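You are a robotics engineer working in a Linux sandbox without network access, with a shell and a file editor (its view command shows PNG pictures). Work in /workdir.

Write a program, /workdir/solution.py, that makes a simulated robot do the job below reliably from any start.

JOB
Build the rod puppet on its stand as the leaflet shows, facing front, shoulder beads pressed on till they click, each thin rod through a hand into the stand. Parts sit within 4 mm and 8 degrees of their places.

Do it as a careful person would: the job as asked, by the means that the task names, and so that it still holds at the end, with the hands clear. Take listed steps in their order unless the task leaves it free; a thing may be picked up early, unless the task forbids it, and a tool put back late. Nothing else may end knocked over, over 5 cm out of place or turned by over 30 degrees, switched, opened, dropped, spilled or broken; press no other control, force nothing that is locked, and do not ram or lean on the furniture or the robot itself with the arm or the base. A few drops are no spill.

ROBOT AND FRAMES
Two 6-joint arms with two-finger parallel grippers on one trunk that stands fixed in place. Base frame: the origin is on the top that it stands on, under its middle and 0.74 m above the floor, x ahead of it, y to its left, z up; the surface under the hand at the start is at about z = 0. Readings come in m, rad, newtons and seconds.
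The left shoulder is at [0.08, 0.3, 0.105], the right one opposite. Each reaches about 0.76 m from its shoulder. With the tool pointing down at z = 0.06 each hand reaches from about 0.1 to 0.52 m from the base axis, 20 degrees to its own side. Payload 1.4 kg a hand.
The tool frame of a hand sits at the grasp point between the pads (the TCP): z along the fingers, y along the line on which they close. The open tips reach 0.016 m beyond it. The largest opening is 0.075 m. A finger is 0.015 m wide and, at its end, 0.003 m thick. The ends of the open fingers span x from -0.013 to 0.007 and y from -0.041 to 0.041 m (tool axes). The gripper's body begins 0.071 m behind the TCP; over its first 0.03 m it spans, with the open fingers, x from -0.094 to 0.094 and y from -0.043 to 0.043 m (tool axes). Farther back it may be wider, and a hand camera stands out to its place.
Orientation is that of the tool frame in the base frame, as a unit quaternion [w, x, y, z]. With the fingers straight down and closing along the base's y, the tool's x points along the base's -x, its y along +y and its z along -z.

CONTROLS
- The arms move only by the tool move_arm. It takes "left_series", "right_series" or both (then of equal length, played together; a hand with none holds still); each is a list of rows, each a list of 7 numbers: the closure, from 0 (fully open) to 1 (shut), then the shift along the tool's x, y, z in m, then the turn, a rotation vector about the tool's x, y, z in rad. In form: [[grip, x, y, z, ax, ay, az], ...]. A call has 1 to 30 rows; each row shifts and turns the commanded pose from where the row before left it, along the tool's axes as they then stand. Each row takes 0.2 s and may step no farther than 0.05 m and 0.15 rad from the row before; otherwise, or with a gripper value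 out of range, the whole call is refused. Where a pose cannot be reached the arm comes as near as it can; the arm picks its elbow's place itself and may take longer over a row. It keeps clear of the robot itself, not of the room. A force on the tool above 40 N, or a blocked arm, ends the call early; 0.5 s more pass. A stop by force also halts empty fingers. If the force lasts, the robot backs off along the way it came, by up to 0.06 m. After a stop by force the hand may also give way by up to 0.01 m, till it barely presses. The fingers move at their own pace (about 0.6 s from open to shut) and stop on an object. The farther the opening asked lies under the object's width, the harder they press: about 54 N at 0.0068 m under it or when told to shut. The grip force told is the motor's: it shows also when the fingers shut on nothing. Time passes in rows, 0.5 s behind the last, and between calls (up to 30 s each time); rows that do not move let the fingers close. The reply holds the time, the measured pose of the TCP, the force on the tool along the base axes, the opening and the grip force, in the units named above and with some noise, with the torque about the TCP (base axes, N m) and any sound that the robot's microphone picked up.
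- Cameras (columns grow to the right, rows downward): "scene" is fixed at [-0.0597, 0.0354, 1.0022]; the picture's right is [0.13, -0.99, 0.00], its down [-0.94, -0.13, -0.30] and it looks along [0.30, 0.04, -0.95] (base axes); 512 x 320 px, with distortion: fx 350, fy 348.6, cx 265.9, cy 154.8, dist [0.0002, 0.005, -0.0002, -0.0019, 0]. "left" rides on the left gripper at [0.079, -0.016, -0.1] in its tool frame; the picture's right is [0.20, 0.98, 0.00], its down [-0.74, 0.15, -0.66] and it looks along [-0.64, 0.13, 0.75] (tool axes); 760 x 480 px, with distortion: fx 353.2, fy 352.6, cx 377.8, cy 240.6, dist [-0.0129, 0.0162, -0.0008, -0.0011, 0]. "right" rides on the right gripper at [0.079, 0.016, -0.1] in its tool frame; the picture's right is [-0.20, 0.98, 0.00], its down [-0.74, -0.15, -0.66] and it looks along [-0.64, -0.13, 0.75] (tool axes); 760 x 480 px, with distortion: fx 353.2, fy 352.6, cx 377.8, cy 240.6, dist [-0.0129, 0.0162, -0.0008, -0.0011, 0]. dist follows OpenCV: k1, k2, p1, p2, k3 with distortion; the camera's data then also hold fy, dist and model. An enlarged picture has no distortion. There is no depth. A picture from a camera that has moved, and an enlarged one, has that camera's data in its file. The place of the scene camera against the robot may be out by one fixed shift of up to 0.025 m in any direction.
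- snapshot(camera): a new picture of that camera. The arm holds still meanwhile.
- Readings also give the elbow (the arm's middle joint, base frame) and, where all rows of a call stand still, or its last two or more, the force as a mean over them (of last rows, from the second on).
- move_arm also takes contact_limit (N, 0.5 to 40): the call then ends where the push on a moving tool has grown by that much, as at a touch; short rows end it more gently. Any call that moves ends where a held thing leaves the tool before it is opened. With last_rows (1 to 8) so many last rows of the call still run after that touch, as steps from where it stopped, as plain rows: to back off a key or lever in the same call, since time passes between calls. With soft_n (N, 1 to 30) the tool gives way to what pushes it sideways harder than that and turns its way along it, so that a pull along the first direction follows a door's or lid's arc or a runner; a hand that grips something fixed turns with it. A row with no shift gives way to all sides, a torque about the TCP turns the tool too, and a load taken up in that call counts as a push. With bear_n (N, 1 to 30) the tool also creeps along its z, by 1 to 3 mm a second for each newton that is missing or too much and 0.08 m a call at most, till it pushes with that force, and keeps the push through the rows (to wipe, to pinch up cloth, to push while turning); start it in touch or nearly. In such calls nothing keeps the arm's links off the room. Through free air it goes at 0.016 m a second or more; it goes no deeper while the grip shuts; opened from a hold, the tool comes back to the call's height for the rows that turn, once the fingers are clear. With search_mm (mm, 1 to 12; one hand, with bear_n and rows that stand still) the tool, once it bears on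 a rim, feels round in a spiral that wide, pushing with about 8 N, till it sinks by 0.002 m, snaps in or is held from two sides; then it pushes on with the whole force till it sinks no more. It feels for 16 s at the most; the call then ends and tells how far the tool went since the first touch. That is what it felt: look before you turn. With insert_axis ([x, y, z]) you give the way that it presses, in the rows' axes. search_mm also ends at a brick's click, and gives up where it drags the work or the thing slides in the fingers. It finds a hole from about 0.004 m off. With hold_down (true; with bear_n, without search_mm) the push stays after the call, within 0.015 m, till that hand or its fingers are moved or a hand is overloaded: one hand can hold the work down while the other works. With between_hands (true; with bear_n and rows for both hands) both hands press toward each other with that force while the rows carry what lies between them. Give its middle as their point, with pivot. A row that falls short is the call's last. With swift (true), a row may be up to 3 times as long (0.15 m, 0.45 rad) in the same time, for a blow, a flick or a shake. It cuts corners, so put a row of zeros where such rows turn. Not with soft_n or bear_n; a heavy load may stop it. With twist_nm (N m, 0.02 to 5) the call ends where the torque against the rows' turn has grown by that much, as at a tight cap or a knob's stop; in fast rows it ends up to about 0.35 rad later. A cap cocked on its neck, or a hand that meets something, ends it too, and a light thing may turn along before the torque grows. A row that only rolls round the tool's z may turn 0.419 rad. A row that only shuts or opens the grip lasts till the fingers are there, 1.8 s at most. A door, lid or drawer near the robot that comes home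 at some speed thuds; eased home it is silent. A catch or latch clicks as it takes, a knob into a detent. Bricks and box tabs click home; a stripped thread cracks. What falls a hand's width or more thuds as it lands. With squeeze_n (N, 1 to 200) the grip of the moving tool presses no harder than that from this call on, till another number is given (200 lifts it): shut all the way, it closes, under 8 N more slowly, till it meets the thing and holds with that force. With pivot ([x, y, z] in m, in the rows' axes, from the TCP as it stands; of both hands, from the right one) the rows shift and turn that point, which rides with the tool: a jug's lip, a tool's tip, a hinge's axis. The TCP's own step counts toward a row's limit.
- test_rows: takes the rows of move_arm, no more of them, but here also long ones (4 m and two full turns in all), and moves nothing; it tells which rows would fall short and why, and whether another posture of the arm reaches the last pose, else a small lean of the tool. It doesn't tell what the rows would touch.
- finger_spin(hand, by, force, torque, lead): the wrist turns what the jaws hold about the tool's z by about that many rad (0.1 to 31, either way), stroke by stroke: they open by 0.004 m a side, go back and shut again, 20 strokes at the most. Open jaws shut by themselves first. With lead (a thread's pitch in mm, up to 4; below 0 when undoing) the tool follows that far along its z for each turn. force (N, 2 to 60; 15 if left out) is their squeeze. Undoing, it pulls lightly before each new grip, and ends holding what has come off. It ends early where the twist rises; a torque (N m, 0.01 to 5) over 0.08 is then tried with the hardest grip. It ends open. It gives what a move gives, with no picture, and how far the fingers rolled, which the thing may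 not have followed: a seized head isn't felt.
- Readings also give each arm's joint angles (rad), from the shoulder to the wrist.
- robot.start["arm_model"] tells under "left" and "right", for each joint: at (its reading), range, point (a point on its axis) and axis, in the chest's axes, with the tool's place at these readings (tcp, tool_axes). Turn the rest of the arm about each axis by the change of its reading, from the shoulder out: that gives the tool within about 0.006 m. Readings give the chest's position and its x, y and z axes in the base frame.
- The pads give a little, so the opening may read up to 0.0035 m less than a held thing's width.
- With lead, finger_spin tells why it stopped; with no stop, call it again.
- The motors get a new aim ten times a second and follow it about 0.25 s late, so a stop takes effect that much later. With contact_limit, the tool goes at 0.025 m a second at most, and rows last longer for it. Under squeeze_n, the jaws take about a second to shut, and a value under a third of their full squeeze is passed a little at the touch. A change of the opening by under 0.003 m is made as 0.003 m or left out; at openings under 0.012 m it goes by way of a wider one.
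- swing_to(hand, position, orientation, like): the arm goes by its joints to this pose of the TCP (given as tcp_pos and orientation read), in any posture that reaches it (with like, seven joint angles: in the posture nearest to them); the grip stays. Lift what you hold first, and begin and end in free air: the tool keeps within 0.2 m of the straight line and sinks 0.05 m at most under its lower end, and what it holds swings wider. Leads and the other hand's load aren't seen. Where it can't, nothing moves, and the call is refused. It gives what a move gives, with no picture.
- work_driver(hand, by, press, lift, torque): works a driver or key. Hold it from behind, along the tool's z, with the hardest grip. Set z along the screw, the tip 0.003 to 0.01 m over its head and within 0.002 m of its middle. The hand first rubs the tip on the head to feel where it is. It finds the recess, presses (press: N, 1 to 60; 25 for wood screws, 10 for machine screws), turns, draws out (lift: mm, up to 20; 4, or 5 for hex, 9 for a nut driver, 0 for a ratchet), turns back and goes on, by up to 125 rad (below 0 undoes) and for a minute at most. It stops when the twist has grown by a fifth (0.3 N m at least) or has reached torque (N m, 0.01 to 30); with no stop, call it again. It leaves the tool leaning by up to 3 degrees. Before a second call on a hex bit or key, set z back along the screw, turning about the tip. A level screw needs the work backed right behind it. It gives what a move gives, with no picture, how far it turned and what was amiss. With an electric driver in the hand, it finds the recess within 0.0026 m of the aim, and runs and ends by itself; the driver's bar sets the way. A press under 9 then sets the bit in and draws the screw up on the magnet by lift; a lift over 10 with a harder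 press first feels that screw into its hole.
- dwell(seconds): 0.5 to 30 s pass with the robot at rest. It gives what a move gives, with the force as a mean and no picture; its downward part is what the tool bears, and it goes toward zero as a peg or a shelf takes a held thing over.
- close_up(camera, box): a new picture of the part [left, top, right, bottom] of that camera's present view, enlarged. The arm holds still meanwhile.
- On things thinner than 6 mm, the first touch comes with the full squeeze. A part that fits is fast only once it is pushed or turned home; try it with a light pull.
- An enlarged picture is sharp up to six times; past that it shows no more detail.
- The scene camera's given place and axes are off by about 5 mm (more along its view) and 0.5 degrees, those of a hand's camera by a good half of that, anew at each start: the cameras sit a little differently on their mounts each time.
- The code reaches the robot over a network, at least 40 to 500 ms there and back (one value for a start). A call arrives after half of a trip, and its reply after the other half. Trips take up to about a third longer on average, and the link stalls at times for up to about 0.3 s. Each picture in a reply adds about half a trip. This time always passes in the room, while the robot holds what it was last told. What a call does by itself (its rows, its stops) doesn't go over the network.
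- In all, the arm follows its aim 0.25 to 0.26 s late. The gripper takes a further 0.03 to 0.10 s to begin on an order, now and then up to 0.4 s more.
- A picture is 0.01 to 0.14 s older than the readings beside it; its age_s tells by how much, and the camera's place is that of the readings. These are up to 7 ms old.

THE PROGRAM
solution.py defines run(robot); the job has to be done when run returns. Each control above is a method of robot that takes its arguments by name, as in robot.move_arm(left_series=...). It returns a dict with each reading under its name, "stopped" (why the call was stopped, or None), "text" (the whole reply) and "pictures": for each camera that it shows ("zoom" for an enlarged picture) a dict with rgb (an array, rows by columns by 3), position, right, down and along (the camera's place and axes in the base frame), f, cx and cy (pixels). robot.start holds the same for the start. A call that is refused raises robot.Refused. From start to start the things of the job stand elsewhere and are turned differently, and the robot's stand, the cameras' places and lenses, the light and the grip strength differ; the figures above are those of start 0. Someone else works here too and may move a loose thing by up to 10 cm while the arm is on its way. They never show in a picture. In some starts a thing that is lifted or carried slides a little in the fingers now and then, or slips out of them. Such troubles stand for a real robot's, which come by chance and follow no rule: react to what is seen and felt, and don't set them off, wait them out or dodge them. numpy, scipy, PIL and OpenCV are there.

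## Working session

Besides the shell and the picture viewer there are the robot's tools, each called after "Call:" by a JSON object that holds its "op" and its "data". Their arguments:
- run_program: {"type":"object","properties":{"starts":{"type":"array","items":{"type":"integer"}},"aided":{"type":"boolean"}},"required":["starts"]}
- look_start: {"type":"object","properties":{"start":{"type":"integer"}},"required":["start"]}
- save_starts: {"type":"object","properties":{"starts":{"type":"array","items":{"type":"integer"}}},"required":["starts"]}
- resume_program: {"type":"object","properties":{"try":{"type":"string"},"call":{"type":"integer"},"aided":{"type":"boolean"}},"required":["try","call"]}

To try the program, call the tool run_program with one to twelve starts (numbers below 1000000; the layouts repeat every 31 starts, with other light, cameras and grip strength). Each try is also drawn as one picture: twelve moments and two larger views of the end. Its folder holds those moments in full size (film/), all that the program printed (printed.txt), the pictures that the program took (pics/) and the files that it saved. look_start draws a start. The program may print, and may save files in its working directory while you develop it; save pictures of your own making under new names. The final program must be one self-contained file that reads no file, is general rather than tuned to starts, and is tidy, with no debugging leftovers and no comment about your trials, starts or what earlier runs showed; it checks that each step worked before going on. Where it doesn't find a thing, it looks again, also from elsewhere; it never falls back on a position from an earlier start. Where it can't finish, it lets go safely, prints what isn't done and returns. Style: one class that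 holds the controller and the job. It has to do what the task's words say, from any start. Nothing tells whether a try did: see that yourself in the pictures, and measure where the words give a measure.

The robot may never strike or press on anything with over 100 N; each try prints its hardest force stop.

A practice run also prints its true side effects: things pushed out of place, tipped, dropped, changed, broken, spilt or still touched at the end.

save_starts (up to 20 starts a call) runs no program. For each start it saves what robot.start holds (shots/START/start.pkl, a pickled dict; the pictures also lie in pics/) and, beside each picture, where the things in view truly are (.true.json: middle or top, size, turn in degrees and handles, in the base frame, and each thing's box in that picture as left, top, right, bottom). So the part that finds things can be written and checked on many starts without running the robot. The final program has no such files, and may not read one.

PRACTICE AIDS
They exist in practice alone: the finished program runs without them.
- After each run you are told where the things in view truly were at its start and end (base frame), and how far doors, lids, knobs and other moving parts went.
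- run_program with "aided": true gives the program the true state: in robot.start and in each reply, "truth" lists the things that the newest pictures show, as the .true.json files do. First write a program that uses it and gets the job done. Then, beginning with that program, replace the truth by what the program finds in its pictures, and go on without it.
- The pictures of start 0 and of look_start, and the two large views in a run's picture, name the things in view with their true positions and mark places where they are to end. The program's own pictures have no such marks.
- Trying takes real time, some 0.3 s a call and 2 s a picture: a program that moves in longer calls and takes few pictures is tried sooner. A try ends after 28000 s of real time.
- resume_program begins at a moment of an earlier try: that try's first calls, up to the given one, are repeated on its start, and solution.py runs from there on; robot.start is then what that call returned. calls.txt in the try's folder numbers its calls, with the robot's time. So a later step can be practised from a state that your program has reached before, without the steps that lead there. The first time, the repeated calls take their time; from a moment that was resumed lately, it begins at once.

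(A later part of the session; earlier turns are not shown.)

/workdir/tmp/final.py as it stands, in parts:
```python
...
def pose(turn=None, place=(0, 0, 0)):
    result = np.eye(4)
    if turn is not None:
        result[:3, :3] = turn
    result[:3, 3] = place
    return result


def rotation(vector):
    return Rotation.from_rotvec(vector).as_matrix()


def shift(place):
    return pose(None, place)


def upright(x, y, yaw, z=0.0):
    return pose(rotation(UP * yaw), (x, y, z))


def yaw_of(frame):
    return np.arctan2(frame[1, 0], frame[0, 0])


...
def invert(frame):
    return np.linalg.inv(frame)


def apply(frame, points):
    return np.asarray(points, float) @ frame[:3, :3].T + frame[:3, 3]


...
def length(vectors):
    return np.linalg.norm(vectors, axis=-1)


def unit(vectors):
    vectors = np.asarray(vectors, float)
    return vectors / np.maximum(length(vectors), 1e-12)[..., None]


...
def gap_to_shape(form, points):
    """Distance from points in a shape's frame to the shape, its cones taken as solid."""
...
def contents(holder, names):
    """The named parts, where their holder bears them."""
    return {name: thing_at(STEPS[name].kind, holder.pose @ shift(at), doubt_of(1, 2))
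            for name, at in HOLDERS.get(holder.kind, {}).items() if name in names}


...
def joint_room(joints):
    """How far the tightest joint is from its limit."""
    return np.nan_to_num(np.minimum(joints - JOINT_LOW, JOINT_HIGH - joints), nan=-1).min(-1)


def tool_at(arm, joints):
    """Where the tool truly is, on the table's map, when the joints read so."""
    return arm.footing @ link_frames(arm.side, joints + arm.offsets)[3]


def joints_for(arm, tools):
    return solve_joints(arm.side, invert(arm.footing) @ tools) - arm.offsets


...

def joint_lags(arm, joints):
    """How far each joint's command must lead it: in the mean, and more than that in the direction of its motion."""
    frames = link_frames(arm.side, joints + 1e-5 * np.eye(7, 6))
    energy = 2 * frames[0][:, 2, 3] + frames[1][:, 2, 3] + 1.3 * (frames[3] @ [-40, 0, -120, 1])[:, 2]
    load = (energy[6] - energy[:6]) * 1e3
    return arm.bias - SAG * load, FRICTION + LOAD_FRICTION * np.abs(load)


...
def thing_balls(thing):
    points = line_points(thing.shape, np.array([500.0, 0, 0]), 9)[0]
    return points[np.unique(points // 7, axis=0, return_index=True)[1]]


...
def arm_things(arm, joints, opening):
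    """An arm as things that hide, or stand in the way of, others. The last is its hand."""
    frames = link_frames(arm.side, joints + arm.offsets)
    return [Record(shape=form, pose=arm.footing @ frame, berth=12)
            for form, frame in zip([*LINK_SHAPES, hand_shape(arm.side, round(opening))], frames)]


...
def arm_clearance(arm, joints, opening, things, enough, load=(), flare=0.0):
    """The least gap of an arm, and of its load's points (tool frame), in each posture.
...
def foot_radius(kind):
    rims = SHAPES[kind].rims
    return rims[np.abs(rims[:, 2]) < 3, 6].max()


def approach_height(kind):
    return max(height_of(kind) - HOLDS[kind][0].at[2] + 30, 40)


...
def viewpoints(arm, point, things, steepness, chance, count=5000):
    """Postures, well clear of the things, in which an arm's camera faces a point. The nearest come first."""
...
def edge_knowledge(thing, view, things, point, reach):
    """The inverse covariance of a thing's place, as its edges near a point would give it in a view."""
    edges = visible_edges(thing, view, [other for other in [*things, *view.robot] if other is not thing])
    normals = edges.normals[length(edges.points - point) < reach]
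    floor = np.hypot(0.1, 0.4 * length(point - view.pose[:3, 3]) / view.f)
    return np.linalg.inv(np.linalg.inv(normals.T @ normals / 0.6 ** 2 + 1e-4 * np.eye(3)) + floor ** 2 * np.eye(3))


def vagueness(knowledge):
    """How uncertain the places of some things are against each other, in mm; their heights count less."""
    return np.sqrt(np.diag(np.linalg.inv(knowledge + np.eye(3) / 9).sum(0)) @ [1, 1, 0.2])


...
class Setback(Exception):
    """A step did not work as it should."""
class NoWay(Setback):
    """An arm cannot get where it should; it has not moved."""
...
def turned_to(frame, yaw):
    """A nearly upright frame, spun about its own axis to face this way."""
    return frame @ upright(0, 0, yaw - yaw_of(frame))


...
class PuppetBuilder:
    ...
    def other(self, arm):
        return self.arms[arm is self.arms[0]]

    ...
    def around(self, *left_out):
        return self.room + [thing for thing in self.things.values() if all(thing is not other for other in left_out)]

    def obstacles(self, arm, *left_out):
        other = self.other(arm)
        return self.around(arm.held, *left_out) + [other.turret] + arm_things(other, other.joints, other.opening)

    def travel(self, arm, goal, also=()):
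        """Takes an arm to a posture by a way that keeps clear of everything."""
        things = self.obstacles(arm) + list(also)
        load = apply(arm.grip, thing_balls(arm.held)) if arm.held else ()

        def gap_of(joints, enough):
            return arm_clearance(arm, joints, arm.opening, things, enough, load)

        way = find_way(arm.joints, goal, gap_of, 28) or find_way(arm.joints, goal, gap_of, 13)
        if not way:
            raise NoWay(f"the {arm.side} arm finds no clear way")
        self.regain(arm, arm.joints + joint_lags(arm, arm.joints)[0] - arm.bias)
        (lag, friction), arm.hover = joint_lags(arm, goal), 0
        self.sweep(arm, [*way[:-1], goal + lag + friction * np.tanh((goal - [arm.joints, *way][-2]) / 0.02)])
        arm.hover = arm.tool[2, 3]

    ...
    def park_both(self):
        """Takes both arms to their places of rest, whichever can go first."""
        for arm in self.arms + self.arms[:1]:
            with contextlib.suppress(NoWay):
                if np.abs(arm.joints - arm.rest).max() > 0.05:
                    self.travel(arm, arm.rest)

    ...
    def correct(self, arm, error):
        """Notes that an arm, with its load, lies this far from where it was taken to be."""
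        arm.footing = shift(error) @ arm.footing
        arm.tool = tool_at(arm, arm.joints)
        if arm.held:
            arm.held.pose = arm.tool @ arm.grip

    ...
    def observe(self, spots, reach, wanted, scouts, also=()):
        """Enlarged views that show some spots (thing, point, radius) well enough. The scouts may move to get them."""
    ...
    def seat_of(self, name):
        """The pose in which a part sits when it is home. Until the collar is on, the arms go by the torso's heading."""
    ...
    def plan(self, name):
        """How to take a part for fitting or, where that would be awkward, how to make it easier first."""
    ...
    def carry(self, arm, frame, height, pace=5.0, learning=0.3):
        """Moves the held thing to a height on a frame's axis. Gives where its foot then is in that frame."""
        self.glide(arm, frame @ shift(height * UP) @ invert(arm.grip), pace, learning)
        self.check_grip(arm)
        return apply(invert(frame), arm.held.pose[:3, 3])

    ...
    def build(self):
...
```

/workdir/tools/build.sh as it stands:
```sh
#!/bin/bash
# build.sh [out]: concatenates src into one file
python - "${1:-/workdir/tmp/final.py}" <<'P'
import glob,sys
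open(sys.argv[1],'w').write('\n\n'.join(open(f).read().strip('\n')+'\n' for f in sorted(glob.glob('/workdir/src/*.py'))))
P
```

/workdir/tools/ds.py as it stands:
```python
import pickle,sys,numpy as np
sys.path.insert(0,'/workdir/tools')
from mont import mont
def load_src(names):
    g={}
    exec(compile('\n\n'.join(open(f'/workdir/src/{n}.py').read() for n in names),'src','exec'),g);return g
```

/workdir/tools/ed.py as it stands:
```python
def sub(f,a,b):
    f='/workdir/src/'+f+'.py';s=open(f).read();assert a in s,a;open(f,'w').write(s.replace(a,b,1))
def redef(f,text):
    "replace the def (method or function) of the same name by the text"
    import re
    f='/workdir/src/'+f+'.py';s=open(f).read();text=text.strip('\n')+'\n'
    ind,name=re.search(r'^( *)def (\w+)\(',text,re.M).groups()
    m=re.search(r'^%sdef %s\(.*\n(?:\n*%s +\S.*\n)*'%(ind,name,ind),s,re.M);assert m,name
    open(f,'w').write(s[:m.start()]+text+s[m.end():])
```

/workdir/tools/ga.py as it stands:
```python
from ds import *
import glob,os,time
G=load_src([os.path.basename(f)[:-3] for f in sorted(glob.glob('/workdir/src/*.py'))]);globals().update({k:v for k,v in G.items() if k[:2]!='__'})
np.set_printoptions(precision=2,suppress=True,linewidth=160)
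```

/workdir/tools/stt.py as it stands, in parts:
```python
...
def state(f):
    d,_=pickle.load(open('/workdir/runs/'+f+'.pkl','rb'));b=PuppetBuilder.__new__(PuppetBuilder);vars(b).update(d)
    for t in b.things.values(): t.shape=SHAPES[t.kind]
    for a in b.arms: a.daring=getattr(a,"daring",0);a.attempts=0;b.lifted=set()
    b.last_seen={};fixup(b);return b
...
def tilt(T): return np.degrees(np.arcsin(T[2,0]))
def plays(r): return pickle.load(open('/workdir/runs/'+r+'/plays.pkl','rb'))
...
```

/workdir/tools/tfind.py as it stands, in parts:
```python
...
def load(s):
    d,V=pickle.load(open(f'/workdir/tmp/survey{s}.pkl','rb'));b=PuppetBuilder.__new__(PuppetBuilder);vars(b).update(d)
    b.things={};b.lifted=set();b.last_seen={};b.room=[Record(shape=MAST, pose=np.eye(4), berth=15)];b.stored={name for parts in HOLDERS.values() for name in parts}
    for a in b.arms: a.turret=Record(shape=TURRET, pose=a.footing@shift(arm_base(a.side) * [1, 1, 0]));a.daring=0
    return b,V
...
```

```bash
cd /workdir; sed -n 126,140p runs/026_start54/calls.txt | cut -c1-200; sed -n '/STEP a skirt/,/STEP a sash/p' runs/026_start54/log.txt | grep "plan\|SETB\|measured\|fit .. " | cut -c1-160; echo; sed -n '/STEP a head/,/STEP a crown/p' runs/026_start51/log.txt | grep "plan\|SETB\|STOP\|pick" | cut -c1-160; cat tools/stt.py tools/replay.py; python - <<'P'
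import pickle
for r,c in (('51',548),('57',587)):
    for p in pickle.load(open(f'/workdir/runs/026_start{r}/plays.pkl','rb')):
        if c-2<=p['call']<=c: print(r,p['call'],p['by'][-3:],p['text'][:700].replace('\n',' | '))
P
```

```text
126 292.1 s move_arm
127 292.6 s close_up
128 294.4 s swing_to
129 298.6 s move_arm
130 299.2 s close_up
131 300.1 s close_up
132 301.8 s swing_to
133 304.0 s move_arm
134 304.4 s close_up
135 305.4 s close_up
136 307.1 s swing_to
137 309.3 s move_arm
138 309.7 s close_up
139 311.6 s swing_to
140 317.4 s move_arm
 109  256 plan skirt left tilt -59 w39 cost 10.8 at(167 -300 0)  
 130  299 SETBACK measure Setback the main rod is not seen
 134  304 SETBACK measure Setback the main rod is not seen
 138  309 SETBACK measure Setback the main rod is not seen
 152  338 plan skirt right tilt -59 w39 cost 7.2 at(277 189 0)  
 180  404  measured (0.3 -0.1 19.8) tilt (-0.6 0.0) (-0.4 0.6)
 185  415   fit ll main rod s74/60 d(0.3 0.6 0.1) r(0.1 -0.2 0.0) skirt s53/352 d(1.1 -1.1 -4.6) r(-0.6 -0.6 0.0)
 185  415   fit ll main rod s74/58 d(0.4 0.4 0.0) r(0.1 -0.2 0.0) skirt s53/352 d(1.1 -1.1 -4.7) r(-0.5 -0.6 0.0)
 185  415  measured (-0.5 -3.4 1.9) tilt (-0.1 1.7) (-0.2 -0.1)
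 192  430   fit ll main rod s83/87 d(1.1 0.5 0.2) r(0.1 -0.4 0.0) skirt s64/508 d(-1.6 1.1 -1.2) r(0.3 -0.4 -0.0)
 192  430   fit ll main rod s83/87 d(1.0 0.6 0.2) r(0.1 -0.4 0.0) skirt s64/508 d(-1.7 1.1 -1.2) r(0.3 -0.4 -0.0)
 192  430  measured (-1.3 1.9 7.6) tilt (-0.6 -1.3) (-0.4 -0.1)
 204  455   fit ll main rod s81/85 d(0.7 1.1 -0.0) r(0.3 -0.2 0.0) skirt s61/376 d(1.8 -1.1 0.3) r(-0.1 -0.9 0.0)
 204  455   fit ll main rod s81/85 d(0.8 1.1 -0.0) r(0.3 -0.2 -0.0) skirt s61/376 d(1.8 -1.1 0.3) r(-0.1 -0.9 0.0)
 204  455  measured (0.9 -1.9 7.9) tilt (-1.0 0.4) (-0.2 -0.3)

 535  991 plan head left tilt -24 w10 cost 9.2 at(225 155 -0) spot(263 255) 
 546 1010 picked op 8.5 off (1.1 -0.0 0.4)
 548 1014 STOPPED stopped in row 5 (left hand): the held thing left the tool; the commanded pose is now the measured one
 577 1090 plan head left tilt -18 w10 cost 9.3 at(233 152 0) spot(233 152) 
 588 1108 picked op 8.5 off (1.0 -0.0 0.5)
 606 1140 plan head left tilt -48 w10 cost 4.3 at(234 150 -0)  
 620 1164 picked op 8.3 off (2.0 -0.0 -0.2)
from ga import *
def state(f):
    d,_=pickle.load(open('/workdir/runs/'+f+'.pkl','rb'));b=PuppetBuilder.__new__(PuppetBuilder);vars(b).update(d)
    for t in b.things.values(): t.shape=SHAPES[t.kind]
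    for a in b.arms: a.daring=getattr(a,"daring",0);a.attempts=0;b.lifted=set()
    b.last_seen={};fixup(b);return b
def fixup(b):
    l,r=(a.turret.pose[:3,3] for a in b.arms);P=pose(swing((0,1,0),l-r),(l+r)/2)@shift((-60,0,0))
    n=len(getattr(b,'body',[0]));b.body=[Record(shape=f,pose=P) for f in(MAST,PLATES)];b.room=b.body+b.room[n:]
def tilt(T): return np.degrees(np.arcsin(T[2,0]))
def plays(r): return pickle.load(open('/workdir/runs/'+r+'/plays.pkl','rb'))
np.set_printoptions(precision=2,suppress=True,linewidth=170)
"the state and views at the first take_stock after a loss, rebuilt offline"
from stt import *
import glob,json,re
def picture(f):
    d=json.load(open(f[:-4]+'.json'));d['rgb']=cv2.imread(f)[...,::-1].copy();return d
def after_loss(run,name,nth=0):
    R='/workdir/runs/'+run;b=state(run+'/state_a_'+name.replace(' ','_'));L=open(R+'/log.txt').read().split('\n')
    c=[int(l.split()[0]) for l in L if 'find '+name in l and int(l.split()[0])>70][nth]
    calls=[l.split() for l in open(R+'/calls.txt')];n=sum(1 for x in calls if x and x[0].isdigit() and int(x[0])>c and x[-1] in('snapshot','close_up'))
    F=sorted(glob.glob(R+'/pics/*.png'),key=lambda f:int(f.split('/')[-1].split('_')[0]));F=F[:len(F)-n]
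    k=max(i for i,f in enumerate(F) if f.endswith('scene.png'));Q=F[k:]
    p=[p for p in plays(run) if p['call']<=c][-1]
    for a in b.arms: a.joints=p['q'] if a.side==p['side'] else p['other'];a.tool=tool_at(a,a.joints)
    def serve(camera,box=None):
        f=Q.pop(0);return {'pictures':{f[:-4].split('_')[-1]:picture(f)}}
    b.robot=Record(snapshot=serve,close_up=serve);Q.pop(0)
    views=[b.enlarge(b.scene,np.array([100,100]),3) for _ in range(len(Q)-2)]+[b.snapshot(a) for a in b.arms]
    p=[p for p in plays(run) if p['call']<=c and p['held']]
    arm=b.arms[p[-1]['side']=='right'];old=b.things[name]
    if p[-1]['held']==old.kind and c-p[-1]['call']<30: old.pose=tool_at(arm,p[-1]['q']);b.lifted.add(name);b.stored.discard(name)
    T=[t for cc,_,TT in pickle.load(open(R+'/truths.pkl','rb')) if c-20<cc<=c for t in TT if name.split()[-1] in t['name'] and 'holder' not in t['name']]
    T={tuple(apply(b.body[0].pose,1000*np.array(t['centre'])).round(-1).tolist()) for t in T}
    return b,views,old,T
CASES=[('024_start0','skirt'),('024_start1','torso'),('024_start1','collar'),('024_start2','main rod'),('024_start3','red arm'),('024_start4','skirt'),('024_start5','main rod'),('024_start5','skirt'),('024_start5','second thin rod')]
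if __name__=='__main__':
    ims=[]
    for r,n in CASES:
        b,V,old,T=after_loss(r,n);t=min(T,key=lambda t:length(t[:2]-old.pose[:2,3]));print(r,n,old.pose[:3,3].round(),t,len(V))
        w=best_views(V,np.array(t),5);print('  ',[v.camera for v in w]);w=w or [v for v in V if inside(v,project(v,t))]
        p=project(w[0],t);ims.append(cv2.warpAffine(w[0].rgb,np.array([[1.2,0,150-1.2*p[0]],[0,1.2,150-1.2*p[1]]]),(300,300)))
    mont('/workdir/tmp/m.jpg',ims,5)
51 546 ['fetch', 'pick', 'open_to'] t: 1010.3 | left_tcp_pos: [0.2236, 0.1684, 0.0796] | left_orientation: [0.21, -0.065, 0.975, 0.008] | left_contact_force: [-1.6, 0.4, -0.2] | left_mean force: [0.08, 0.42, 0.12] | left_ft_torque: [0.02, -0.03, -0.01] | left_opening: 0.0085 | left_gripper_force: 58.7 | left_joint angles: [0.778, -0.393, 0.0, 2.318, 0.939, 1.895, 0.866] | left_elbow: [0.0018, 0.3571, 0.349] | right_tcp_pos: [0.1887, -0.3887, 0.2489] | right_orientation: [0.254, 0.285, 0.921, -0.078] | right_contact_force: [0.9, 1.2, -1.6] | right_mean force: [0.08, 1.7, -2.99] | right_ft_torque: [0.01, -0.09, -0.01] | right_opening: 0.0305 | right_gripper_force: 0.0 | right_joint angles: [-0.607, -0.597, 0.0, 1.749, 1.452, 1.566, -0.005] | right_elbow: [-0.0461,
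51 547 ['fetch', 'lift', 'glide'] t: 1012.1 | left_tcp_pos: [0.2245, 0.1679, 0.0927] | left_orientation: [0.21, -0.065, 0.976, 0.009] | left_contact_force: [-1.3, 1.4, -2.6] | left_ft_torque: [-0.01, -0.02, 0.0] | left_opening: 0.0085 | left_gripper_force: 60.4 | left_joint angles: [0.778, -0.391, 0.0, 2.264, 0.991, 1.895, 0.866] | left_elbow: [0.0018, 0.3571, 0.349] | right_tcp_pos: [0.1887, -0.3887, 0.249] | right_orientation: [0.254, 0.285, 0.921, -0.078] | right_contact_force: [0.5, 1.3, -2.8] | right_ft_torque: [0.01, -0.11, 0.04] | right_opening: 0.0305 | right_gripper_force: 0.0 | right_joint angles: [-0.607, -0.597, 0.0, 1.749, 1.452, 1.566, -0.005] | right_elbow: [-0.0461, -0.2269, 0.3231] | left joints allow a turn about the tool's z of: [3.316, -1
51 548 ['fetch', 'lift', 'glide'] t: 1014.3 | left_tcp_pos: [0.2247, 0.1677, 0.1041] | left_orientation: [0.21, -0.065, 0.976, 0.01] | left_contact_force: [-0.2, 0.0, 0.3] | left_ft_torque: [-0.01, 0.01, -0.02] | left_opening: 0.0 | left_gripper_force: 43.8 | left_joint angles: [0.777, -0.391, 0.0, 2.218, 1.038, 1.895, 0.864] | left_elbow: [0.0018, 0.3571, 0.349] | right_tcp_pos: [0.1888, -0.3884, 0.2494] | right_orientation: [0.256, 0.285, 0.921, -0.077] | right_contact_force: [0.6, 0.3, -0.5] | right_ft_torque: [-0.01, -0.03, 0.0] | right_opening: 0.0305 | right_gripper_force: 0.1 | right_joint angles: [-0.607, -0.6, 0.0, 1.749, 1.45, 1.564, -0.007] | right_elbow: [-0.0461, -0.2261, 0.323] | left joints allow a turn about the tool's z of: [3.316, -1.222] | c
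57 585 ['fetch', 'lift', 'glide'] t: 958.9 | left_tcp_pos: [0.1327, 0.0906, 0.09] | left_orientation: [0.197, 0.811, 0.425, -0.35] | left_contact_force: [0.6, 0.8, -4.1] | left_ft_torque: [-0.05, -0.04, -0.04] | left_opening: 0.0086 | left_gripper_force: 54.3 | left_joint angles: [0.82, -0.426, 0.0, 2.393, 0.918, 0.775, -1.248] | left_elbow: [-0.0011, 0.3651, 0.3451] | right_tcp_pos: [0.2026, -0.3597, 0.2543] | right_orientation: [0.268, 0.192, 0.942, -0.054] | right_contact_force: [1.1, -0.2, 0.6] | right_ft_torque: [-0.01, -0.05, 0.06] | right_opening: 0.0304 | right_gripper_force: 0.1 | right_joint angles: [-0.398, -0.604, 0.0, 1.731, 1.461, 1.573, 0.005] | right_elbow: [-0.06, -0.25, 0.3222] | left joints allow a turn about the tool's z of: [0.698, -3.66
57 586 ['fetch', 'lift', 'glide'] t: 960.5 | left_tcp_pos: [0.1321, 0.0915, 0.1002] | left_orientation: [0.192, 0.811, 0.427, -0.351] | left_contact_force: [-0.3, 0.6, -3.8] | left_ft_torque: [-0.03, 0.0, 0.02] | left_opening: 0.0086 | left_gripper_force: 53.4 | left_joint angles: [0.819, -0.426, 0.0, 2.349, 0.974, 0.775, -1.251] | left_elbow: [-0.001, 0.3651, 0.3458] | right_tcp_pos: [0.2026, -0.3597, 0.2543] | right_orientation: [0.268, 0.192, 0.942, -0.054] | right_contact_force: [0.4, -1.1, -1.0] | right_ft_torque: [0.01, -0.09, 0.05] | right_opening: 0.0304 | right_gripper_force: 0.0 | right_joint angles: [-0.398, -0.604, 0.0, 1.731, 1.461, 1.573, 0.005] | right_elbow: [-0.06, -0.25, 0.3222] | left joints allow a turn about the tool's z of: [0.698, -3.6
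57 587 ['fetch', 'lift', 'glide'] t: 962.9 | left_tcp_pos: [0.1325, 0.0921, 0.1178] | left_orientation: [0.195, 0.811, 0.427, -0.351] | left_contact_force: [-0.2, 0.3, 0.3] | left_ft_torque: [0.01, 0.0, 0.04] | left_opening: 0.0 | left_gripper_force: 41.9 | left_joint angles: [0.817, -0.436, 0.0, 2.286, 1.044, 0.775, -1.251] | left_elbow: [-0.0029, 0.3671, 0.344] | right_tcp_pos: [0.2027, -0.3595, 0.2543] | right_orientation: [0.269, 0.191, 0.942, -0.054] | right_contact_force: [0.0, 0.1, 0.0] | right_ft_torque: [-0.05, -0.04, 0.02] | right_opening: 0.0304 | right_gripper_force: 0.1 | right_joint angles: [-0.398, -0.606, 0.0, 1.731, 1.459, 1.571, 0.003] | right_elbow: [-0.06, -0.25, 0.3222] | left joints allow a turn about the tool's z of: [0.698, -3.665] | ch
```

```bash
cd /workdir; grep -l "left the tool" runs/0*/log.txt | tr '\n' ' '; echo; cd tools; export OPENBLAS_NUM_THREADS=1; cat > ../tmp/a.py <<'P'
import sys;sys.path.insert(0,'/workdir/tools')
from stt import *
b=state('026_start54/state_a_skirt')
p=[p for p in plays('026_start54') if p['call']<=130][-1]
for a in b.arms: a.joints=p['q'] if a.side==p['side'] else p['other'];a.tool=tool_at(a,a.joints);a.command=a.joints
L,R=b.arms;print(L.joints,R.joints,b.things['main rod'].pose[:3,3])
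th=b.things['skirt'];th.pose=b.seat_of('skirt')@shift(188*UP);L.held=th;L.grip=invert(L.tool)@th.pose;L.opening=38
path=joints_for(L,np.array([shift(-d*UP)@L.tool for d in np.linspace(0,188,4)]))
swept=[x for j in path for x in arm_things(L,j,75)]
point=apply(b.things['main rod'].pose,195*UP)
V=viewpoints(R,point,b.obstacles(R)+swept,0.7,b.chance);print(len(V),len(viewpoints(R,point,b.obstacles(R),0.7,b.chance)),len(viewpoints(R,point,[],0.7,b.chance)))
print(V[:10])
for k in range(4): print(len(viewpoints(R,point,b.obstacles(R)+swept,0.7,b.chance,20000)))
P
python ../tmp/a.py
```

```text
runs/024_start4/log.txt runs/026_start51/log.txt runs/026_start57/log.txt 
[-1.11  0.32  1.13  0.59 -0.17  0.03] [-1.2  -0.6   1.74  1.45  0.   -0.  ] [ 274.35 -185.65    6.16]
0 0 69
[]
0
0
0
1
```

```bash
cd /workdir/tools; export OPENBLAS_NUM_THREADS=1; cat >> ../tmp/a.py <<'P'
def vp(arm, point, things, steepness, chance, count=5000,ax=0.36,ay=0.4,room=0.12,lo=0):
    back = chance.normal(size=(count, 3))
    back[:, 2] = steepness * np.abs(back[:, 2])
    along, distance = -unit(back), np.sort(chance.uniform(140, 520, count))
    right = unit(np.cross(along, chance.normal(size=(count, 3))))
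    cameras = np.tile(np.eye(4), (count, 1, 1))
    aside = rotation(chance.uniform((-ax, -ay, 0), (lo, ay, 0), (count, 3)))
    cameras[:, :3, :3] = np.stack([right, np.cross(along, right), along], -1) @ aside
    cameras[:, :3, 3] = point - along * distance[:, None]
    joints = joints_for(arm, cameras @ invert(arm.mount))
    joints = joints[joint_room(joints) > room]
    c=arm_clearance(arm, joints, WIDEST, things, 46)
    return len(c),[int((c>x).sum()) for x in(45,35,25,15)]
import time
for kw in({},dict(count=20000),dict(ay=.65),dict(ay=.65,ax=.45),dict(ay=.65,ax=.45,count=20000),dict(ay=.65,ax=.45,lo=.3,count=20000)):
    t=time.time();print(kw,vp(R,point,b.obstacles(R)+swept,0.7,b.chance,**kw),round(time.time()-t,2))
P
python ../tmp/a.py | tail -6; grep -n "viewpoints(" ../src/*.py
```

```text
{} (117, [0, 0, 0, 0]) 0.12
{'count': 20000} (393, [0, 0, 1, 2]) 0.42
{'ay': 0.65} (101, [2, 2, 2, 3]) 0.1
{'ay': 0.65, 'ax': 0.45} (101, [2, 2, 5, 6]) 0.1
{'ay': 0.65, 'ax': 0.45, 'count': 20000} (466, [5, 11, 18, 33]) 0.48
{'ay': 0.65, 'ax': 0.45, 'lo': 0.3, 'count': 20000} (565, [9, 18, 24, 33]) 0.65
../src/h_choosing.py:112:def viewpoints(arm, point, things, steepness, chance, count=5000):
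../src/k_job.py:353:                       for joints in viewpoints(arm, point, self.obstacles(arm) + list(also), 0.7, self.chance)[:120:2 * len(scouts)]]
../src/k_job.py:441:            for joints in viewpoints(arm, point, self.obstacles(arm) + unknown, 3, self.chance)[:60:3]:
../src/k_job.py:480:                                    for joints in viewpoints(arm, middle, self.obstacles(arm), 1, self.chance)[:60]]):
```

```bash
cd /workdir/tools; export OPENBLAS_NUM_THREADS=1; python - <<'P'
from ed import *
redef('h_choosing','''
def viewpoints(arm, point, things, steepness, chance):
    """Postures, well clear of the things, in which an arm's camera faces a point. The nearest come first.

    Where there are few of them, the point may lie farther from the picture's middle."""
    for count, up, sideways, gap in ((5000, 0.36, 0.4, 45), (30000, 0.45, 0.65, 32)):
        back = chance.normal(size=(count, 3))
        back[:, 2] = steepness * np.abs(back[:, 2])
        along, distance = -unit(back), np.sort(chance.uniform(140, 520, count))
        right = unit(np.cross(along, chance.normal(size=(count, 3))))
        cameras = np.tile(np.eye(4), (count, 1, 1))
        aside = rotation(chance.uniform((-up, -sideways, 0), (0, sideways, 0), (count, 3)))
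        cameras[:, :3, :3] = np.stack([right, np.cross(along, right), along], -1) @ aside
        cameras[:, :3, 3] = point - along * distance[:, None]
        joints = joints_for(arm, cameras @ invert(arm.mount))
        joints = joints[joint_room(joints) > 0.12]
        joints = joints[arm_clearance(arm, joints, WIDEST, things, gap + 1) > gap]
        if len(joints) >= 12:
            break
    return joints
''')
sub('k_job','''        if not way:
            raise NoWay(''','''        if not way:
            arm.shunned.append(goal)
            raise NoWay(''')
P
cat > ../tmp/b.py <<'P'
import sys;sys.path.insert(0,'/workdir/tools')
from stt import *
import time
b=state('026_start54/state_a_head')
for a in b.arms: a.joints=a.command=a.rest;a.tool=tool_at(a,a.joints)
b.regain=lambda *a:0
def sw(arm,c,*a): print('way',np.array(c))
b.sweep=sw
for k in range(4):
    t=time.time();p=b.plan('head');a=p.arm;a.opening=26
    g=joints_for(a,shift(approach_height('head')*UP)@p.start@p.grip.tool);print(a.side,p.cost,g,round(time.time()-t))
    try: b.travel(a,g);print('ok',round(time.time()-t));break
    except NoWay as e: print(e,round(time.time()-t))
P
python ../tmp/b.py
```

```text
right 10.802759319331635 [ 2.33  0.24  1.6   1.19 -0.22 -1.76] 4
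the right arm finds no clear way 23
left 11.309552485355944 [-2.3  -0.58  2.64 -0.11  0.33 -0.22] 4
way [[-0.88 -0.86  2.3   1.14 -0.31 -0.46]
 [-2.33 -0.9   2.94 -0.1  -0.29 -0.52]
 [-2.3  -0.57  2.62 -0.11  0.34 -0.21]]
ok 5
```

```bash
cd /workdir; grep -B6 -A6 "left the tool" runs/024_start4/log.txt | cut -c1-170; for s in 48 146 73 43; do echo == $s; grep "plan.*bead\|SETBACK" runs/026_start$s/log.txt | cut -c1-130; done; du -sh runs; df -h /workdir | tail -1
```

```text
 128  257 home main rod top (0.0 0.0) h 0.0  | yaws | true 
 128  257 === STEP a skirt cpu 51
 133  269 plan skirt left tilt -59 w39 cost 7.3 at(245 198 0)  
 138  282   fit l skirt s83/183 d(-0.7 -0.6 0.6) r(-0.0 0.0 -0.0)
 142  286   fit l skirt s75/132 d(-0.3 0.6 0.4) r(-0.0 0.0 -0.0)
 144  290 picked op 38.3 off (-0.3 0.0 -0.4)
 147  296 STOPPED stopped in row 8 (left hand): the held thing left the tool; the commanded pose is now the measured one
 148  297 FORGET skirt
 167  304 find skirt True ('0.58', '(100 -583 29)')
 167  304 SETBACK plan Setback no arm can take the skirt
 168  304 SETBACK plan Setback no arm can take the skirt
 169  304 SETBACK plan Setback no arm can take the skirt
 170  304 SETBACK plan Setback no arm can take the skirt
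== 48
 373  614 SETBACK plan Setback no arm can take the first bead
 374  614 plan first bead left tilt -48 w14 cost 15.7 at(130 -260 -0)  
 377  635 SETBACK pick Setback the left arm was stopped
 381  646 plan first bead right tilt 29 w14 cost 15.7 at(130 -260 -0) spot(133 14) 
 409  692 plan first bead left tilt -29 w14 cost 4.9 at(134 15 0)  
 456  761 plan second bead right tilt -35 w14 cost 5.9 at(265 -335 -0)  
== 146
 381  662 plan first bead right tilt -29 w14 cost 5.0 at(201 -442 -0)  
 422  723 SETBACK plan Setback no arm can take the second bead
 423  723 SETBACK plan Setback no arm can take the second bead
 424  723 SETBACK plan Setback no arm can take the second bead
 425  723 plan second bead right tilt 18 w14 cost 17.4 at(131 -368 -0) spot(206 -132) 
 455  806 plan second bead right tilt -29 w14 cost 4.6 at(206 -134 0)  
== 73
 410  713 plan first bead left tilt -35 w14 cost 8.0 at(134 -226 -0)  
 421  729 SETBACK pick Setback the left arm was stopped
 427  743 plan first bead right tilt 18 w14 cost 11.9 at(134 -226 -0) spot(148 47) 
 458  793 plan first bead left tilt -29 w14 cost 4.9 at(149 47 0)  
 506  866 plan second bead right tilt -35 w14 cost 6.0 at(251 -300 -0)  
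 511  873 SETBACK pick Missing the bead is not where it was
 531  879 plan second bead right tilt -35 w14 cost 6.0 at(265 -211 0)  
== 43
 353  611 plan first bead left tilt -48 w14 cost 9.6 at(180 -283 -0)  
 357  623 SETBACK pick Setback the left arm was stopped
 361  633 plan first bead right tilt 12 w14 cost 9.9 at(180 -283 -0) spot(187 21) 
 393  690 plan first bead left tilt -24 w14 cost 4.7 at(187 22 0)  
 437  760 plan second bead right tilt -35 w14 cost 6.1 at(259 -273 -0)  
24G	runs
/dev/vda        252G   27G   55G  33% /
```

```bash
cd /workdir; grep -n INJECT runs/024_start4/log.txt | head -3; python - <<'P'
import pickle
last=None
for c,n,T in pickle.load(open('/workdir/runs/024_start4/truths.pkl','rb')):
    for t in T:
        if 'skirt' in t['name']:
            x=[round(v*1000) for v in t['centre']]
            if x!=last: print(c,n,x,t.get('size'));last=x
for p in pickle.load(open('/workdir/runs/024_start4/plays.pkl','rb')):
    if 144<=p['call']<=148: print(p['call'],[l for l in p['text'].split('\n') if l.startswith(('t:','left_tcp','left_open','left_grip','heard','The mic')) or 'thud' in l])
P
ls runs/024_start4/film | head -20
```

```text
21 snapshot [239, 214, 39] [0.056, 0.056, 0.078]
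144 move_arm [239, 213, 39] [0.056, 0.056, 0.078]
145 move_arm [238, 213, 52] [0.056, 0.056, 0.078]
146 move_arm [238, 213, 64] [0.056, 0.056, 0.078]
147 move_arm [184, 178, 23] [0.056, 0.056, 0.078]
144 ['t: 289.9', 'left_tcp_pos: [0.2384, 0.2179, 0.0714]', 'left_opening: 0.0383', 'left_gripper_force: 50.2']
145 ['t: 291.6', 'left_tcp_pos: [0.2381, 0.2178, 0.0838]', 'left_opening: 0.0383', 'left_gripper_force: 49.7']
146 ['t: 293.2', 'left_tcp_pos: [0.2379, 0.2177, 0.096]', 'left_opening: 0.0383', 'left_gripper_force: 50.2']
147 ['t: 295.9', 'left_tcp_pos: [0.2378, 0.2179, 0.1252]', 'left_opening: 0.0', 'left_gripper_force: 37.0']
148 ['t: 297.4', 'left_tcp_pos: [0.2385, 0.218, 0.1323]', 'left_opening: 0.0', 'left_gripper_force: 36.1']
00_0s.png
01_21s.png
02_50s.png
03_105s.png
04_135s.png
05_171s.png
06_192s.png
07_242s.png
08_300s.png
09_326s.png
10_357s.png
11_379s.png
```

```bash
cd /workdir/tools; cat tplan3.py; cat ga.py; ls ../runs/0*/state_a_main_rod.pkl | sed 's/.*runs.//;s/.state.*//' | tr '\n' ' '
```

```text
"plan all steps offline from the first saved state of runs"
from stt import *
def show(p): return ' %s%d/%d:%.0f'%(p.arm.side[0],round(tilt(p.grip.tool)),p.grip.width,p.cost)
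def turn(b,p):
    t=b.things[p.turn.name];o=' turn-%s%d'%(p.turn.name[:3],np.degrees(p.turn.heading-yaw_of(t.pose)))
    if p.turn.name in b.built: b.note_heading(p.turn.name,p.turn.heading)
    else: t.pose=p.turn.path[-1]
    return o
def settle(b,n):
    o='';t=b.things[n]
    while t.kind not in ROUND and abs(yaw_of(invert(t.pose)@b.seat_of(n)))>.01: p=b.plan_turn(n);o+=show(p)+turn(b,p)
    return o
for r in sys.argv[1:]:
    b=state(r+'/state_a_main_rod');o='';t0=time.time()
    for a in b.arms: a.joints=FOLDED+[0.7*SIDES[a.side],0,0,0,0,0]
    for n in STEPS:
        t=b.things[n];o+=' | '+n[:4]
        try:
            if n=='collar': o+=settle(b,'torso')
            for _ in range(3):
                p=b.plan(n);o+=show(p)
                if p.turn: o+=turn(b,p);continue
                if p.spot is None:
                    f=b.fitting_strokes(p.arm,n,grip_table([tuple(p.grip)]));d=f.drops[0];o+=' drop%d'%d if d else '';t.pose=turned_to(b.seat_of(n),f.yaws[0]);break
                t.pose=p.spot
            b.built.append(n);b.stored.discard(n);o+=settle(b,n)
        except Setback as e: o+=' FAIL'
        t.pose=b.seat_of(n)
    print(r,'%.0fs'%(time.time()-t0),'|'.join(x for x in o.split('|')[1:] if len(x.split())>2 or 'FAIL' in x or float(x.split(':')[-1].split()[0])>8),flush=True)
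from ds import *
import glob,os,time
G=load_src([os.path.basename(f)[:-3] for f in sorted(glob.glob('/workdir/src/*.py'))]);globals().update({k:v for k,v in G.items() if k[:2]!='__'})
np.set_printoptions(precision=2,suppress=True,linewidth=160)
017_start0 017_start1 017_start3 017_start4 017_start5 017_start6 019_start10 019_start11 019_start12 019_start13 019_start14 019_start2 019_start34 019_start4 019_start6 019_start7 019_start8 019_start9 021_start33 021_start37 021_start42 022_start31 022_start32 022_start33 022_start35 022_start36 022_start38 022_start39 022_start40 022_start41 022_start44 022_start45 022_start65 023_start17 023_start18 023_start19 023_start20 023_start21 023_start22 023_start23 023_start24 023_start25 023_start26 024_start0 024_start1 024_start16 024_start2 024_start23 024_start3 024_start4 024_start5 025_start0 025_start1 025_start16 025_start17 025_start19 025_start2 025_start22 025_start23 025_start24 025_start3 025_start4 025_start5 026_start146 026_start43 026_start47 026_start48 026_start49 026_start51 026_start52 026_start54 026_start57 026_start73 026_start76 
```

```bash
cd /workdir/tools; export OPENBLAS_NUM_THREADS=1; cat > ../tmp/a.py <<'P'
import sys;sys.path.insert(0,'/workdir/tools')
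from stt import *
import glob
L={}
for f in sorted(glob.glob('/workdir/runs/0*/state_a_main_rod.pkl')):
    r=f.split('/')[3];k=int(r.split('start')[1])%31
    try: d,_=pickle.load(open(f,'rb'))
    except Exception as e: continue
    S=invert(d['things']['stand'].pose)
    L[k]=dict(run=r,robot=S,things={n:S@t.pose for n,t in d['things'].items()})
pickle.dump(L,open('/workdir/tmp/layouts.pkl','wb'))
im=np.full((900,1400,3),255,np.uint8)
def px(p): return (int(700+p[1]),int(350+p[0]))
C={'skirt':(0,80,160),'torso':(0,160,0),'head':(0,0,0),'crown':(0,200,220),'sash':(0,0,255),'collar':(255,0,0),'first bead':(255,0,255),'second bead':(255,0,255),'rod holder':(120,120,120),'arm holder':(200,200,0)}
for k,l in L.items():
    for n,c in C.items():
        p=l['things'][n];cv2.circle(im,px(p[:3,3]),5,c,-1)
        if 'holder' in n: cv2.line(im,px(p[:3,3]),px(apply(p,(25,0,0))),c)
    for q,r in(((60,300,0),20),((60,-300,0),20),((0,0,0),10)): cv2.circle(im,px(apply(l['robot'],q)),r,(150,150,150),1)
    print(k,l['run'],l['robot'][:2,3].round(),round(np.degrees(yaw_of(l['robot']))),[round(np.degrees(yaw_of(l['things'][h]))) for h in HOLDERS])
cv2.circle(im,px((0,0)),30,(0,0,0),2);cv2.imwrite('/workdir/tmp/m.png',im)
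P
python ../tmp/a.py
```

```text
0 025_start0 [352.  76.] -170 [0, 35]
1 025_start1 [ 361. -137.] -171 [9, -38]
3 025_start3 [371. 185.] -171 [0, 10]
4 025_start4 [359. -13.] -170 [10, 14]
5 025_start5 [ 243. -216.] 144 [-10, -29]
6 021_start37 [367. 117.] -171 [-4, 37]
10 022_start41 [364.  -4.] -171 [-1, 8]
11 026_start73 [331. 153.] -171 [-1, 12]
12 026_start43 [334. 161.] -170 [-14, -20]
13 022_start44 [351.  95.] -171 [4, 32]
14 026_start76 [346.  86.] -171 [-23, -3]
2 025_start2 [ 397. -133.] -171 [6, -6]
7 022_start38 [330.  59.] -171 [-16, 34]
8 022_start39 [379. 103.] -171 [-31, 24]
9 022_start40 [ 176. -305.] 144 [-3, 32]
17 026_start48 [358. 132.] -171 [-10, -25]
18 026_start49 [361.   6.] -171 [3, -2]
19 025_start19 [ 360. -150.] -170 [-14, -15]
20 026_start51 [304.  85.] -171 [12, -36]
21 026_start52 [ 197. -325.] 144 [-5, -33]
22 026_start146 [361.   9.] -171 [-15, -18]
23 026_start54 [ 115. -311.] 144 [1, 31]
24 025_start24 [321. 130.] -171 [-13, -24]
25 023_start25 [ 379. -154.] -170 [-5, -8]
26 026_start57 [331. 160.] -171 [1, -4]
16 026_start47 [ 252. -219.] 144 [7, -33]
```

View /workdir/tmp/m.png

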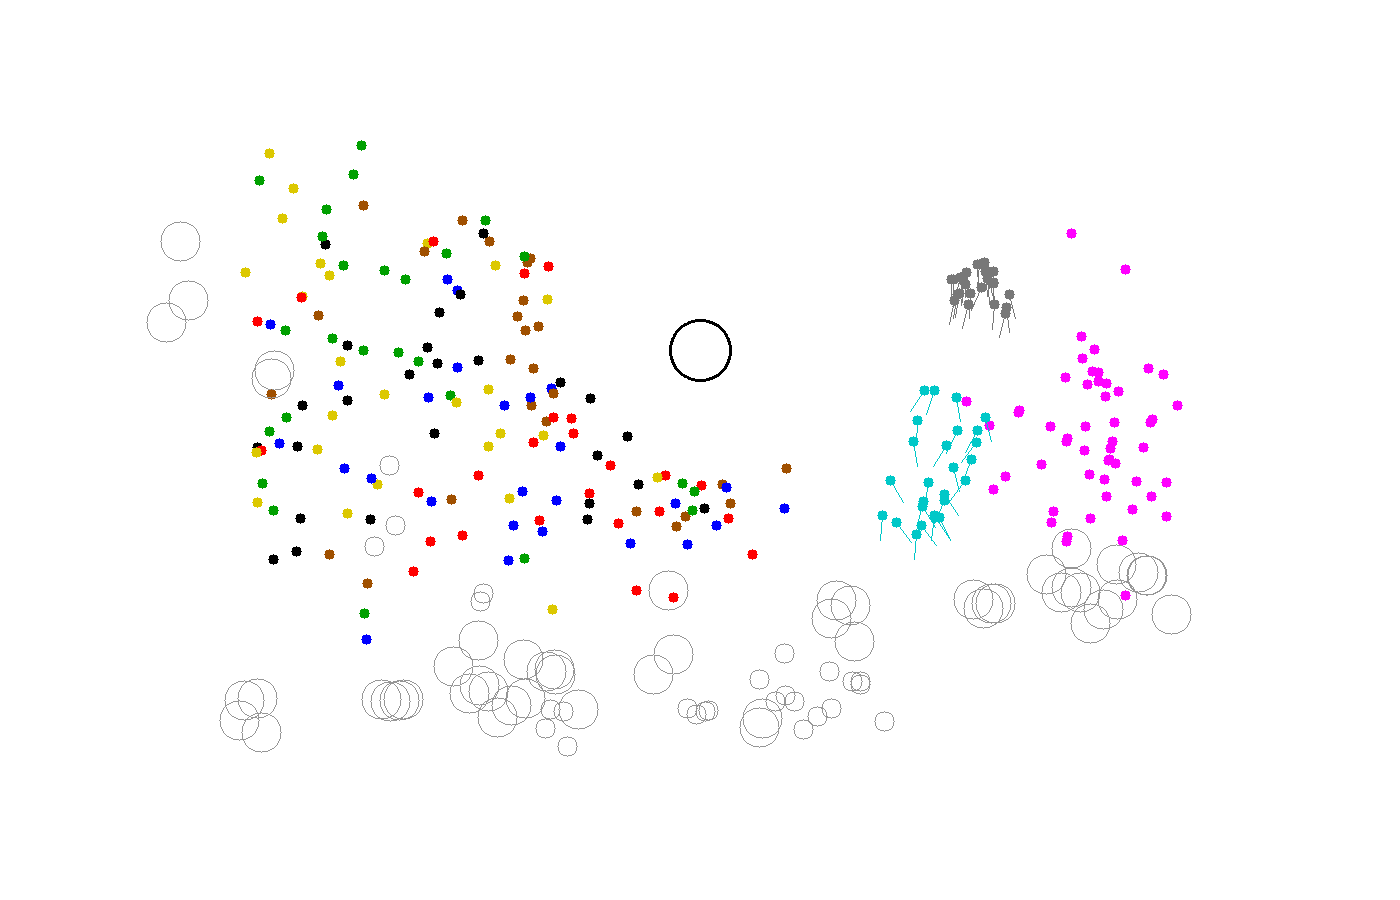

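```bash
cd /workdir/tools; export OPENBLAS_NUM_THREADS=1; cat > mock.py <<'P'
"kinematic mock of the whole job on recombined layouts: mock.py first last"
from stt import *
L=pickle.load(open('/workdir/tmp/layouts.pkl','rb'))
G['joint_lags']=lambda arm,j:(np.zeros(6),np.zeros(6))
class Mock(PuppetBuilder):
    def note(s,x): s.o+=' '+x
    def play(s,arm,P,slack=0): arm.joints=arm.command=np.array(P[-1]);s.correct(arm,np.zeros(3))
    def regain(s,*a): pass
    def open_to(s,arm,o): arm.closure=float(np.clip(1-o/75,0,1));arm.opening=o or arm.width-1.5
    def inspect(s,*a): pass
    def snapshot(s,a): pass
    def look_at_load(s,a): pass
    def take_stock(s): s.park_both()
    def enlarge(s,view,pixel,zoom):
        half=np.array(view.size)/zoom/2
        return Record(**{**vars(view),"f":view.f*zoom,"centre":(view.centre-pixel+half)*zoom})
    def know(s,spots,V): return sum((np.array([edge_knowledge(t,v,s.around(),a,r) for t,a,r in spots]) for v in V),np.zeros((len(spots),3,3)))
    def measure(s,arm,name,mouth,depth,wanted):
        parent,thing=s.things[name],arm.held
        path=joints_for(arm,np.array([shift(-d*UP)@arm.tool for d in np.linspace(0,depth+HOVER,4)]))
        swept=[p for j in path[joint_room(path)>-0.5] for p in arm_things(arm,j,WIDEST)]
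        spots=[(parent,apply(parent.pose,mouth),18),(thing,thing.pose[:3,3],foot_radius(thing.kind)+16)]
        v=vagueness(s.know(spots,s.observe(spots,55,wanted,[s.other(arm)],swept)))
        if v>max(1.3*wanted,1.0): s.note('vague%.1f'%v)
        if v>3.5: raise Setback('not seen')
        return parent.pose@shift(mouth)
    def press(s,arm,frame,depth): s.carry(arm,frame,-depth);return True
    def check_seat(s,name):
        t=s.things[name];t.pose=turned_to(s.seat_of(name),yaw_of(t.pose))
    def plan(s,n):
        p=PuppetBuilder.plan(s,n);s.note('%s%d:%.0f%s'%(p.arm.side[0],round(tilt(p.grip.tool)),p.cost,'T' if p.turn else 'M' if p.spot is not None else ''));return p
    def recover(s,e): s.note('['+str(e).replace('the ','')[:22]+']');PuppetBuilder.recover(s,e)
def make(seed):
    R=np.random.default_rng(seed);K=list(L)
    a=K[R.integers(len(K))] if R.random()<.75 else R.choice([5,9,21,23,16])
    b=state(L[a]['run']+'/state_a_main_rod');b.__class__=Mock
    old=b.things['stand'].pose;S=shift((*R.normal(0,12,2),0))@old
    for t in b.room[2:]+[b.things['stand']]: t.pose=S@invert(old)@t.pose
    T=b.things;b.things={'stand':T['stand']}
    def gap(t):
        P=apply(t.pose,thing_balls(t))
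        return [min(gap_to_shape(o.shape,apply(invert(o.pose),P)).min() for o in O) for O in(b.body+[x.turret for x in b.arms],b.room[2:]+list(b.things.values()))]
    for n in [*HOLDERS,*LOOSE_PARTS]:
        t=T[n]
        for _ in range(500):
            m=n if n in HOLDERS or 'bead' in n else LOOSE_PARTS[R.integers(6)]
            t.pose=S@L[K[R.integers(len(K))]]['things'][m]@upright(*R.normal(0,5 if n in HOLDERS else 20,2),0 if n in HOLDERS else R.uniform(0,6.28));t.pose[2,3]=0
            d=min(length(t.pose[:2,3]-x.turret.pose[:2,3]) for x in b.arms);g=gap(t)
            if d<555 and g[0]>25 and g[1]>(25 if n in HOLDERS else 40): break
        b.things[n]=t;b.things.update(contents(t,b.stored))
    for x in b.arms: x.joints=x.command=x.rest;x.tool=tool_at(x,x.joints);x.bias=np.zeros(6);x.shunned=[]
    b.layout=a;return b
def go(b,seed):
    t0=time.time();b.o='';ps=b.persist
    def p(f,*a):
        b.o+='|'+(a[0].replace(' ','')[:9] if a else '');return ps(f,*a)
    b.persist=p;r='ok'
    try: b.build()
    except Setback as e: r='FAIL '+str(e)
    print(seed,b.layout,'%.0fs'%(time.time()-t0),r,'|'.join(x for x in b.o.split('|') if '[' in x or 'vague' in x)[:600],flush=True)
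if __name__=='__main__':
    for seed in (range(*map(int,sys.argv[1].split('-'))) if '-' in sys.argv[1] else map(int,sys.argv[1:])): go(make(seed),seed)
P
cat > ../tmp/a.py <<'P'
import sys;sys.path.insert(0,'/workdir/tools')
from mock import *
A=[]
for k,l in L.items():
    b=state(l['run']+'/state_a_main_rod')
    for n in [*HOLDERS,*LOOSE_PARTS]:
        t=b.things[n];P=apply(t.pose,thing_balls(t))
        A.append([min(gap_to_shape(o.shape,apply(invert(o.pose),P)).min() for o in O if o is not t) for O in(b.body+[x.turret for x in b.arms],[b.things[m] for m in ['stand',*HOLDERS,*LOOSE_PARTS]])]+[min(length(t.pose[:2,3]-x.turret.pose[:2,3]) for x in b.arms)])
A=np.sort(A,0);print(A[:14].T.round(),A[-8:,2].round())
P
python ../tmp/a.py & timeout 500 python mock.py 0-2; wait
```

```text
[[  4.   7.   7.   9.   9.  12.  12.  14.  15.  17.  21.  21.  22.  25.]
 [  1.   1.   4.  11.  14.  16.  19.  20.  21.  21.  22.  22.  22.  23.]
 [ 85.  85.  98. 101. 102. 103. 104. 115. 123. 126. 134. 135. 136. 140.]] [506. 511. 512. 518. 521. 534. 544. 551.]
0 8 58s ok 
1 21 69s ok 
```

```bash
cd /workdir/tools; export OPENBLAS_NUM_THREADS=1; sed -i 's/g\[0\]>25 and g\[1\]>(25 if n in HOLDERS else 40)/g[0]>7 and g[1]>(15 if n in HOLDERS else 25)/' mock.py; python undef.py; (setsid nohup nice -n 15 python mock.py 2-60 > ../tmp/mock1.txt 2>&1 &); sleep 1; free -m | head -2
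```

```text
self attrs unknown set() lines 2405 longest 150
               total        used        free      shared  buff/cache   available
Mem:            3984         370        3628          13         215        3614
```

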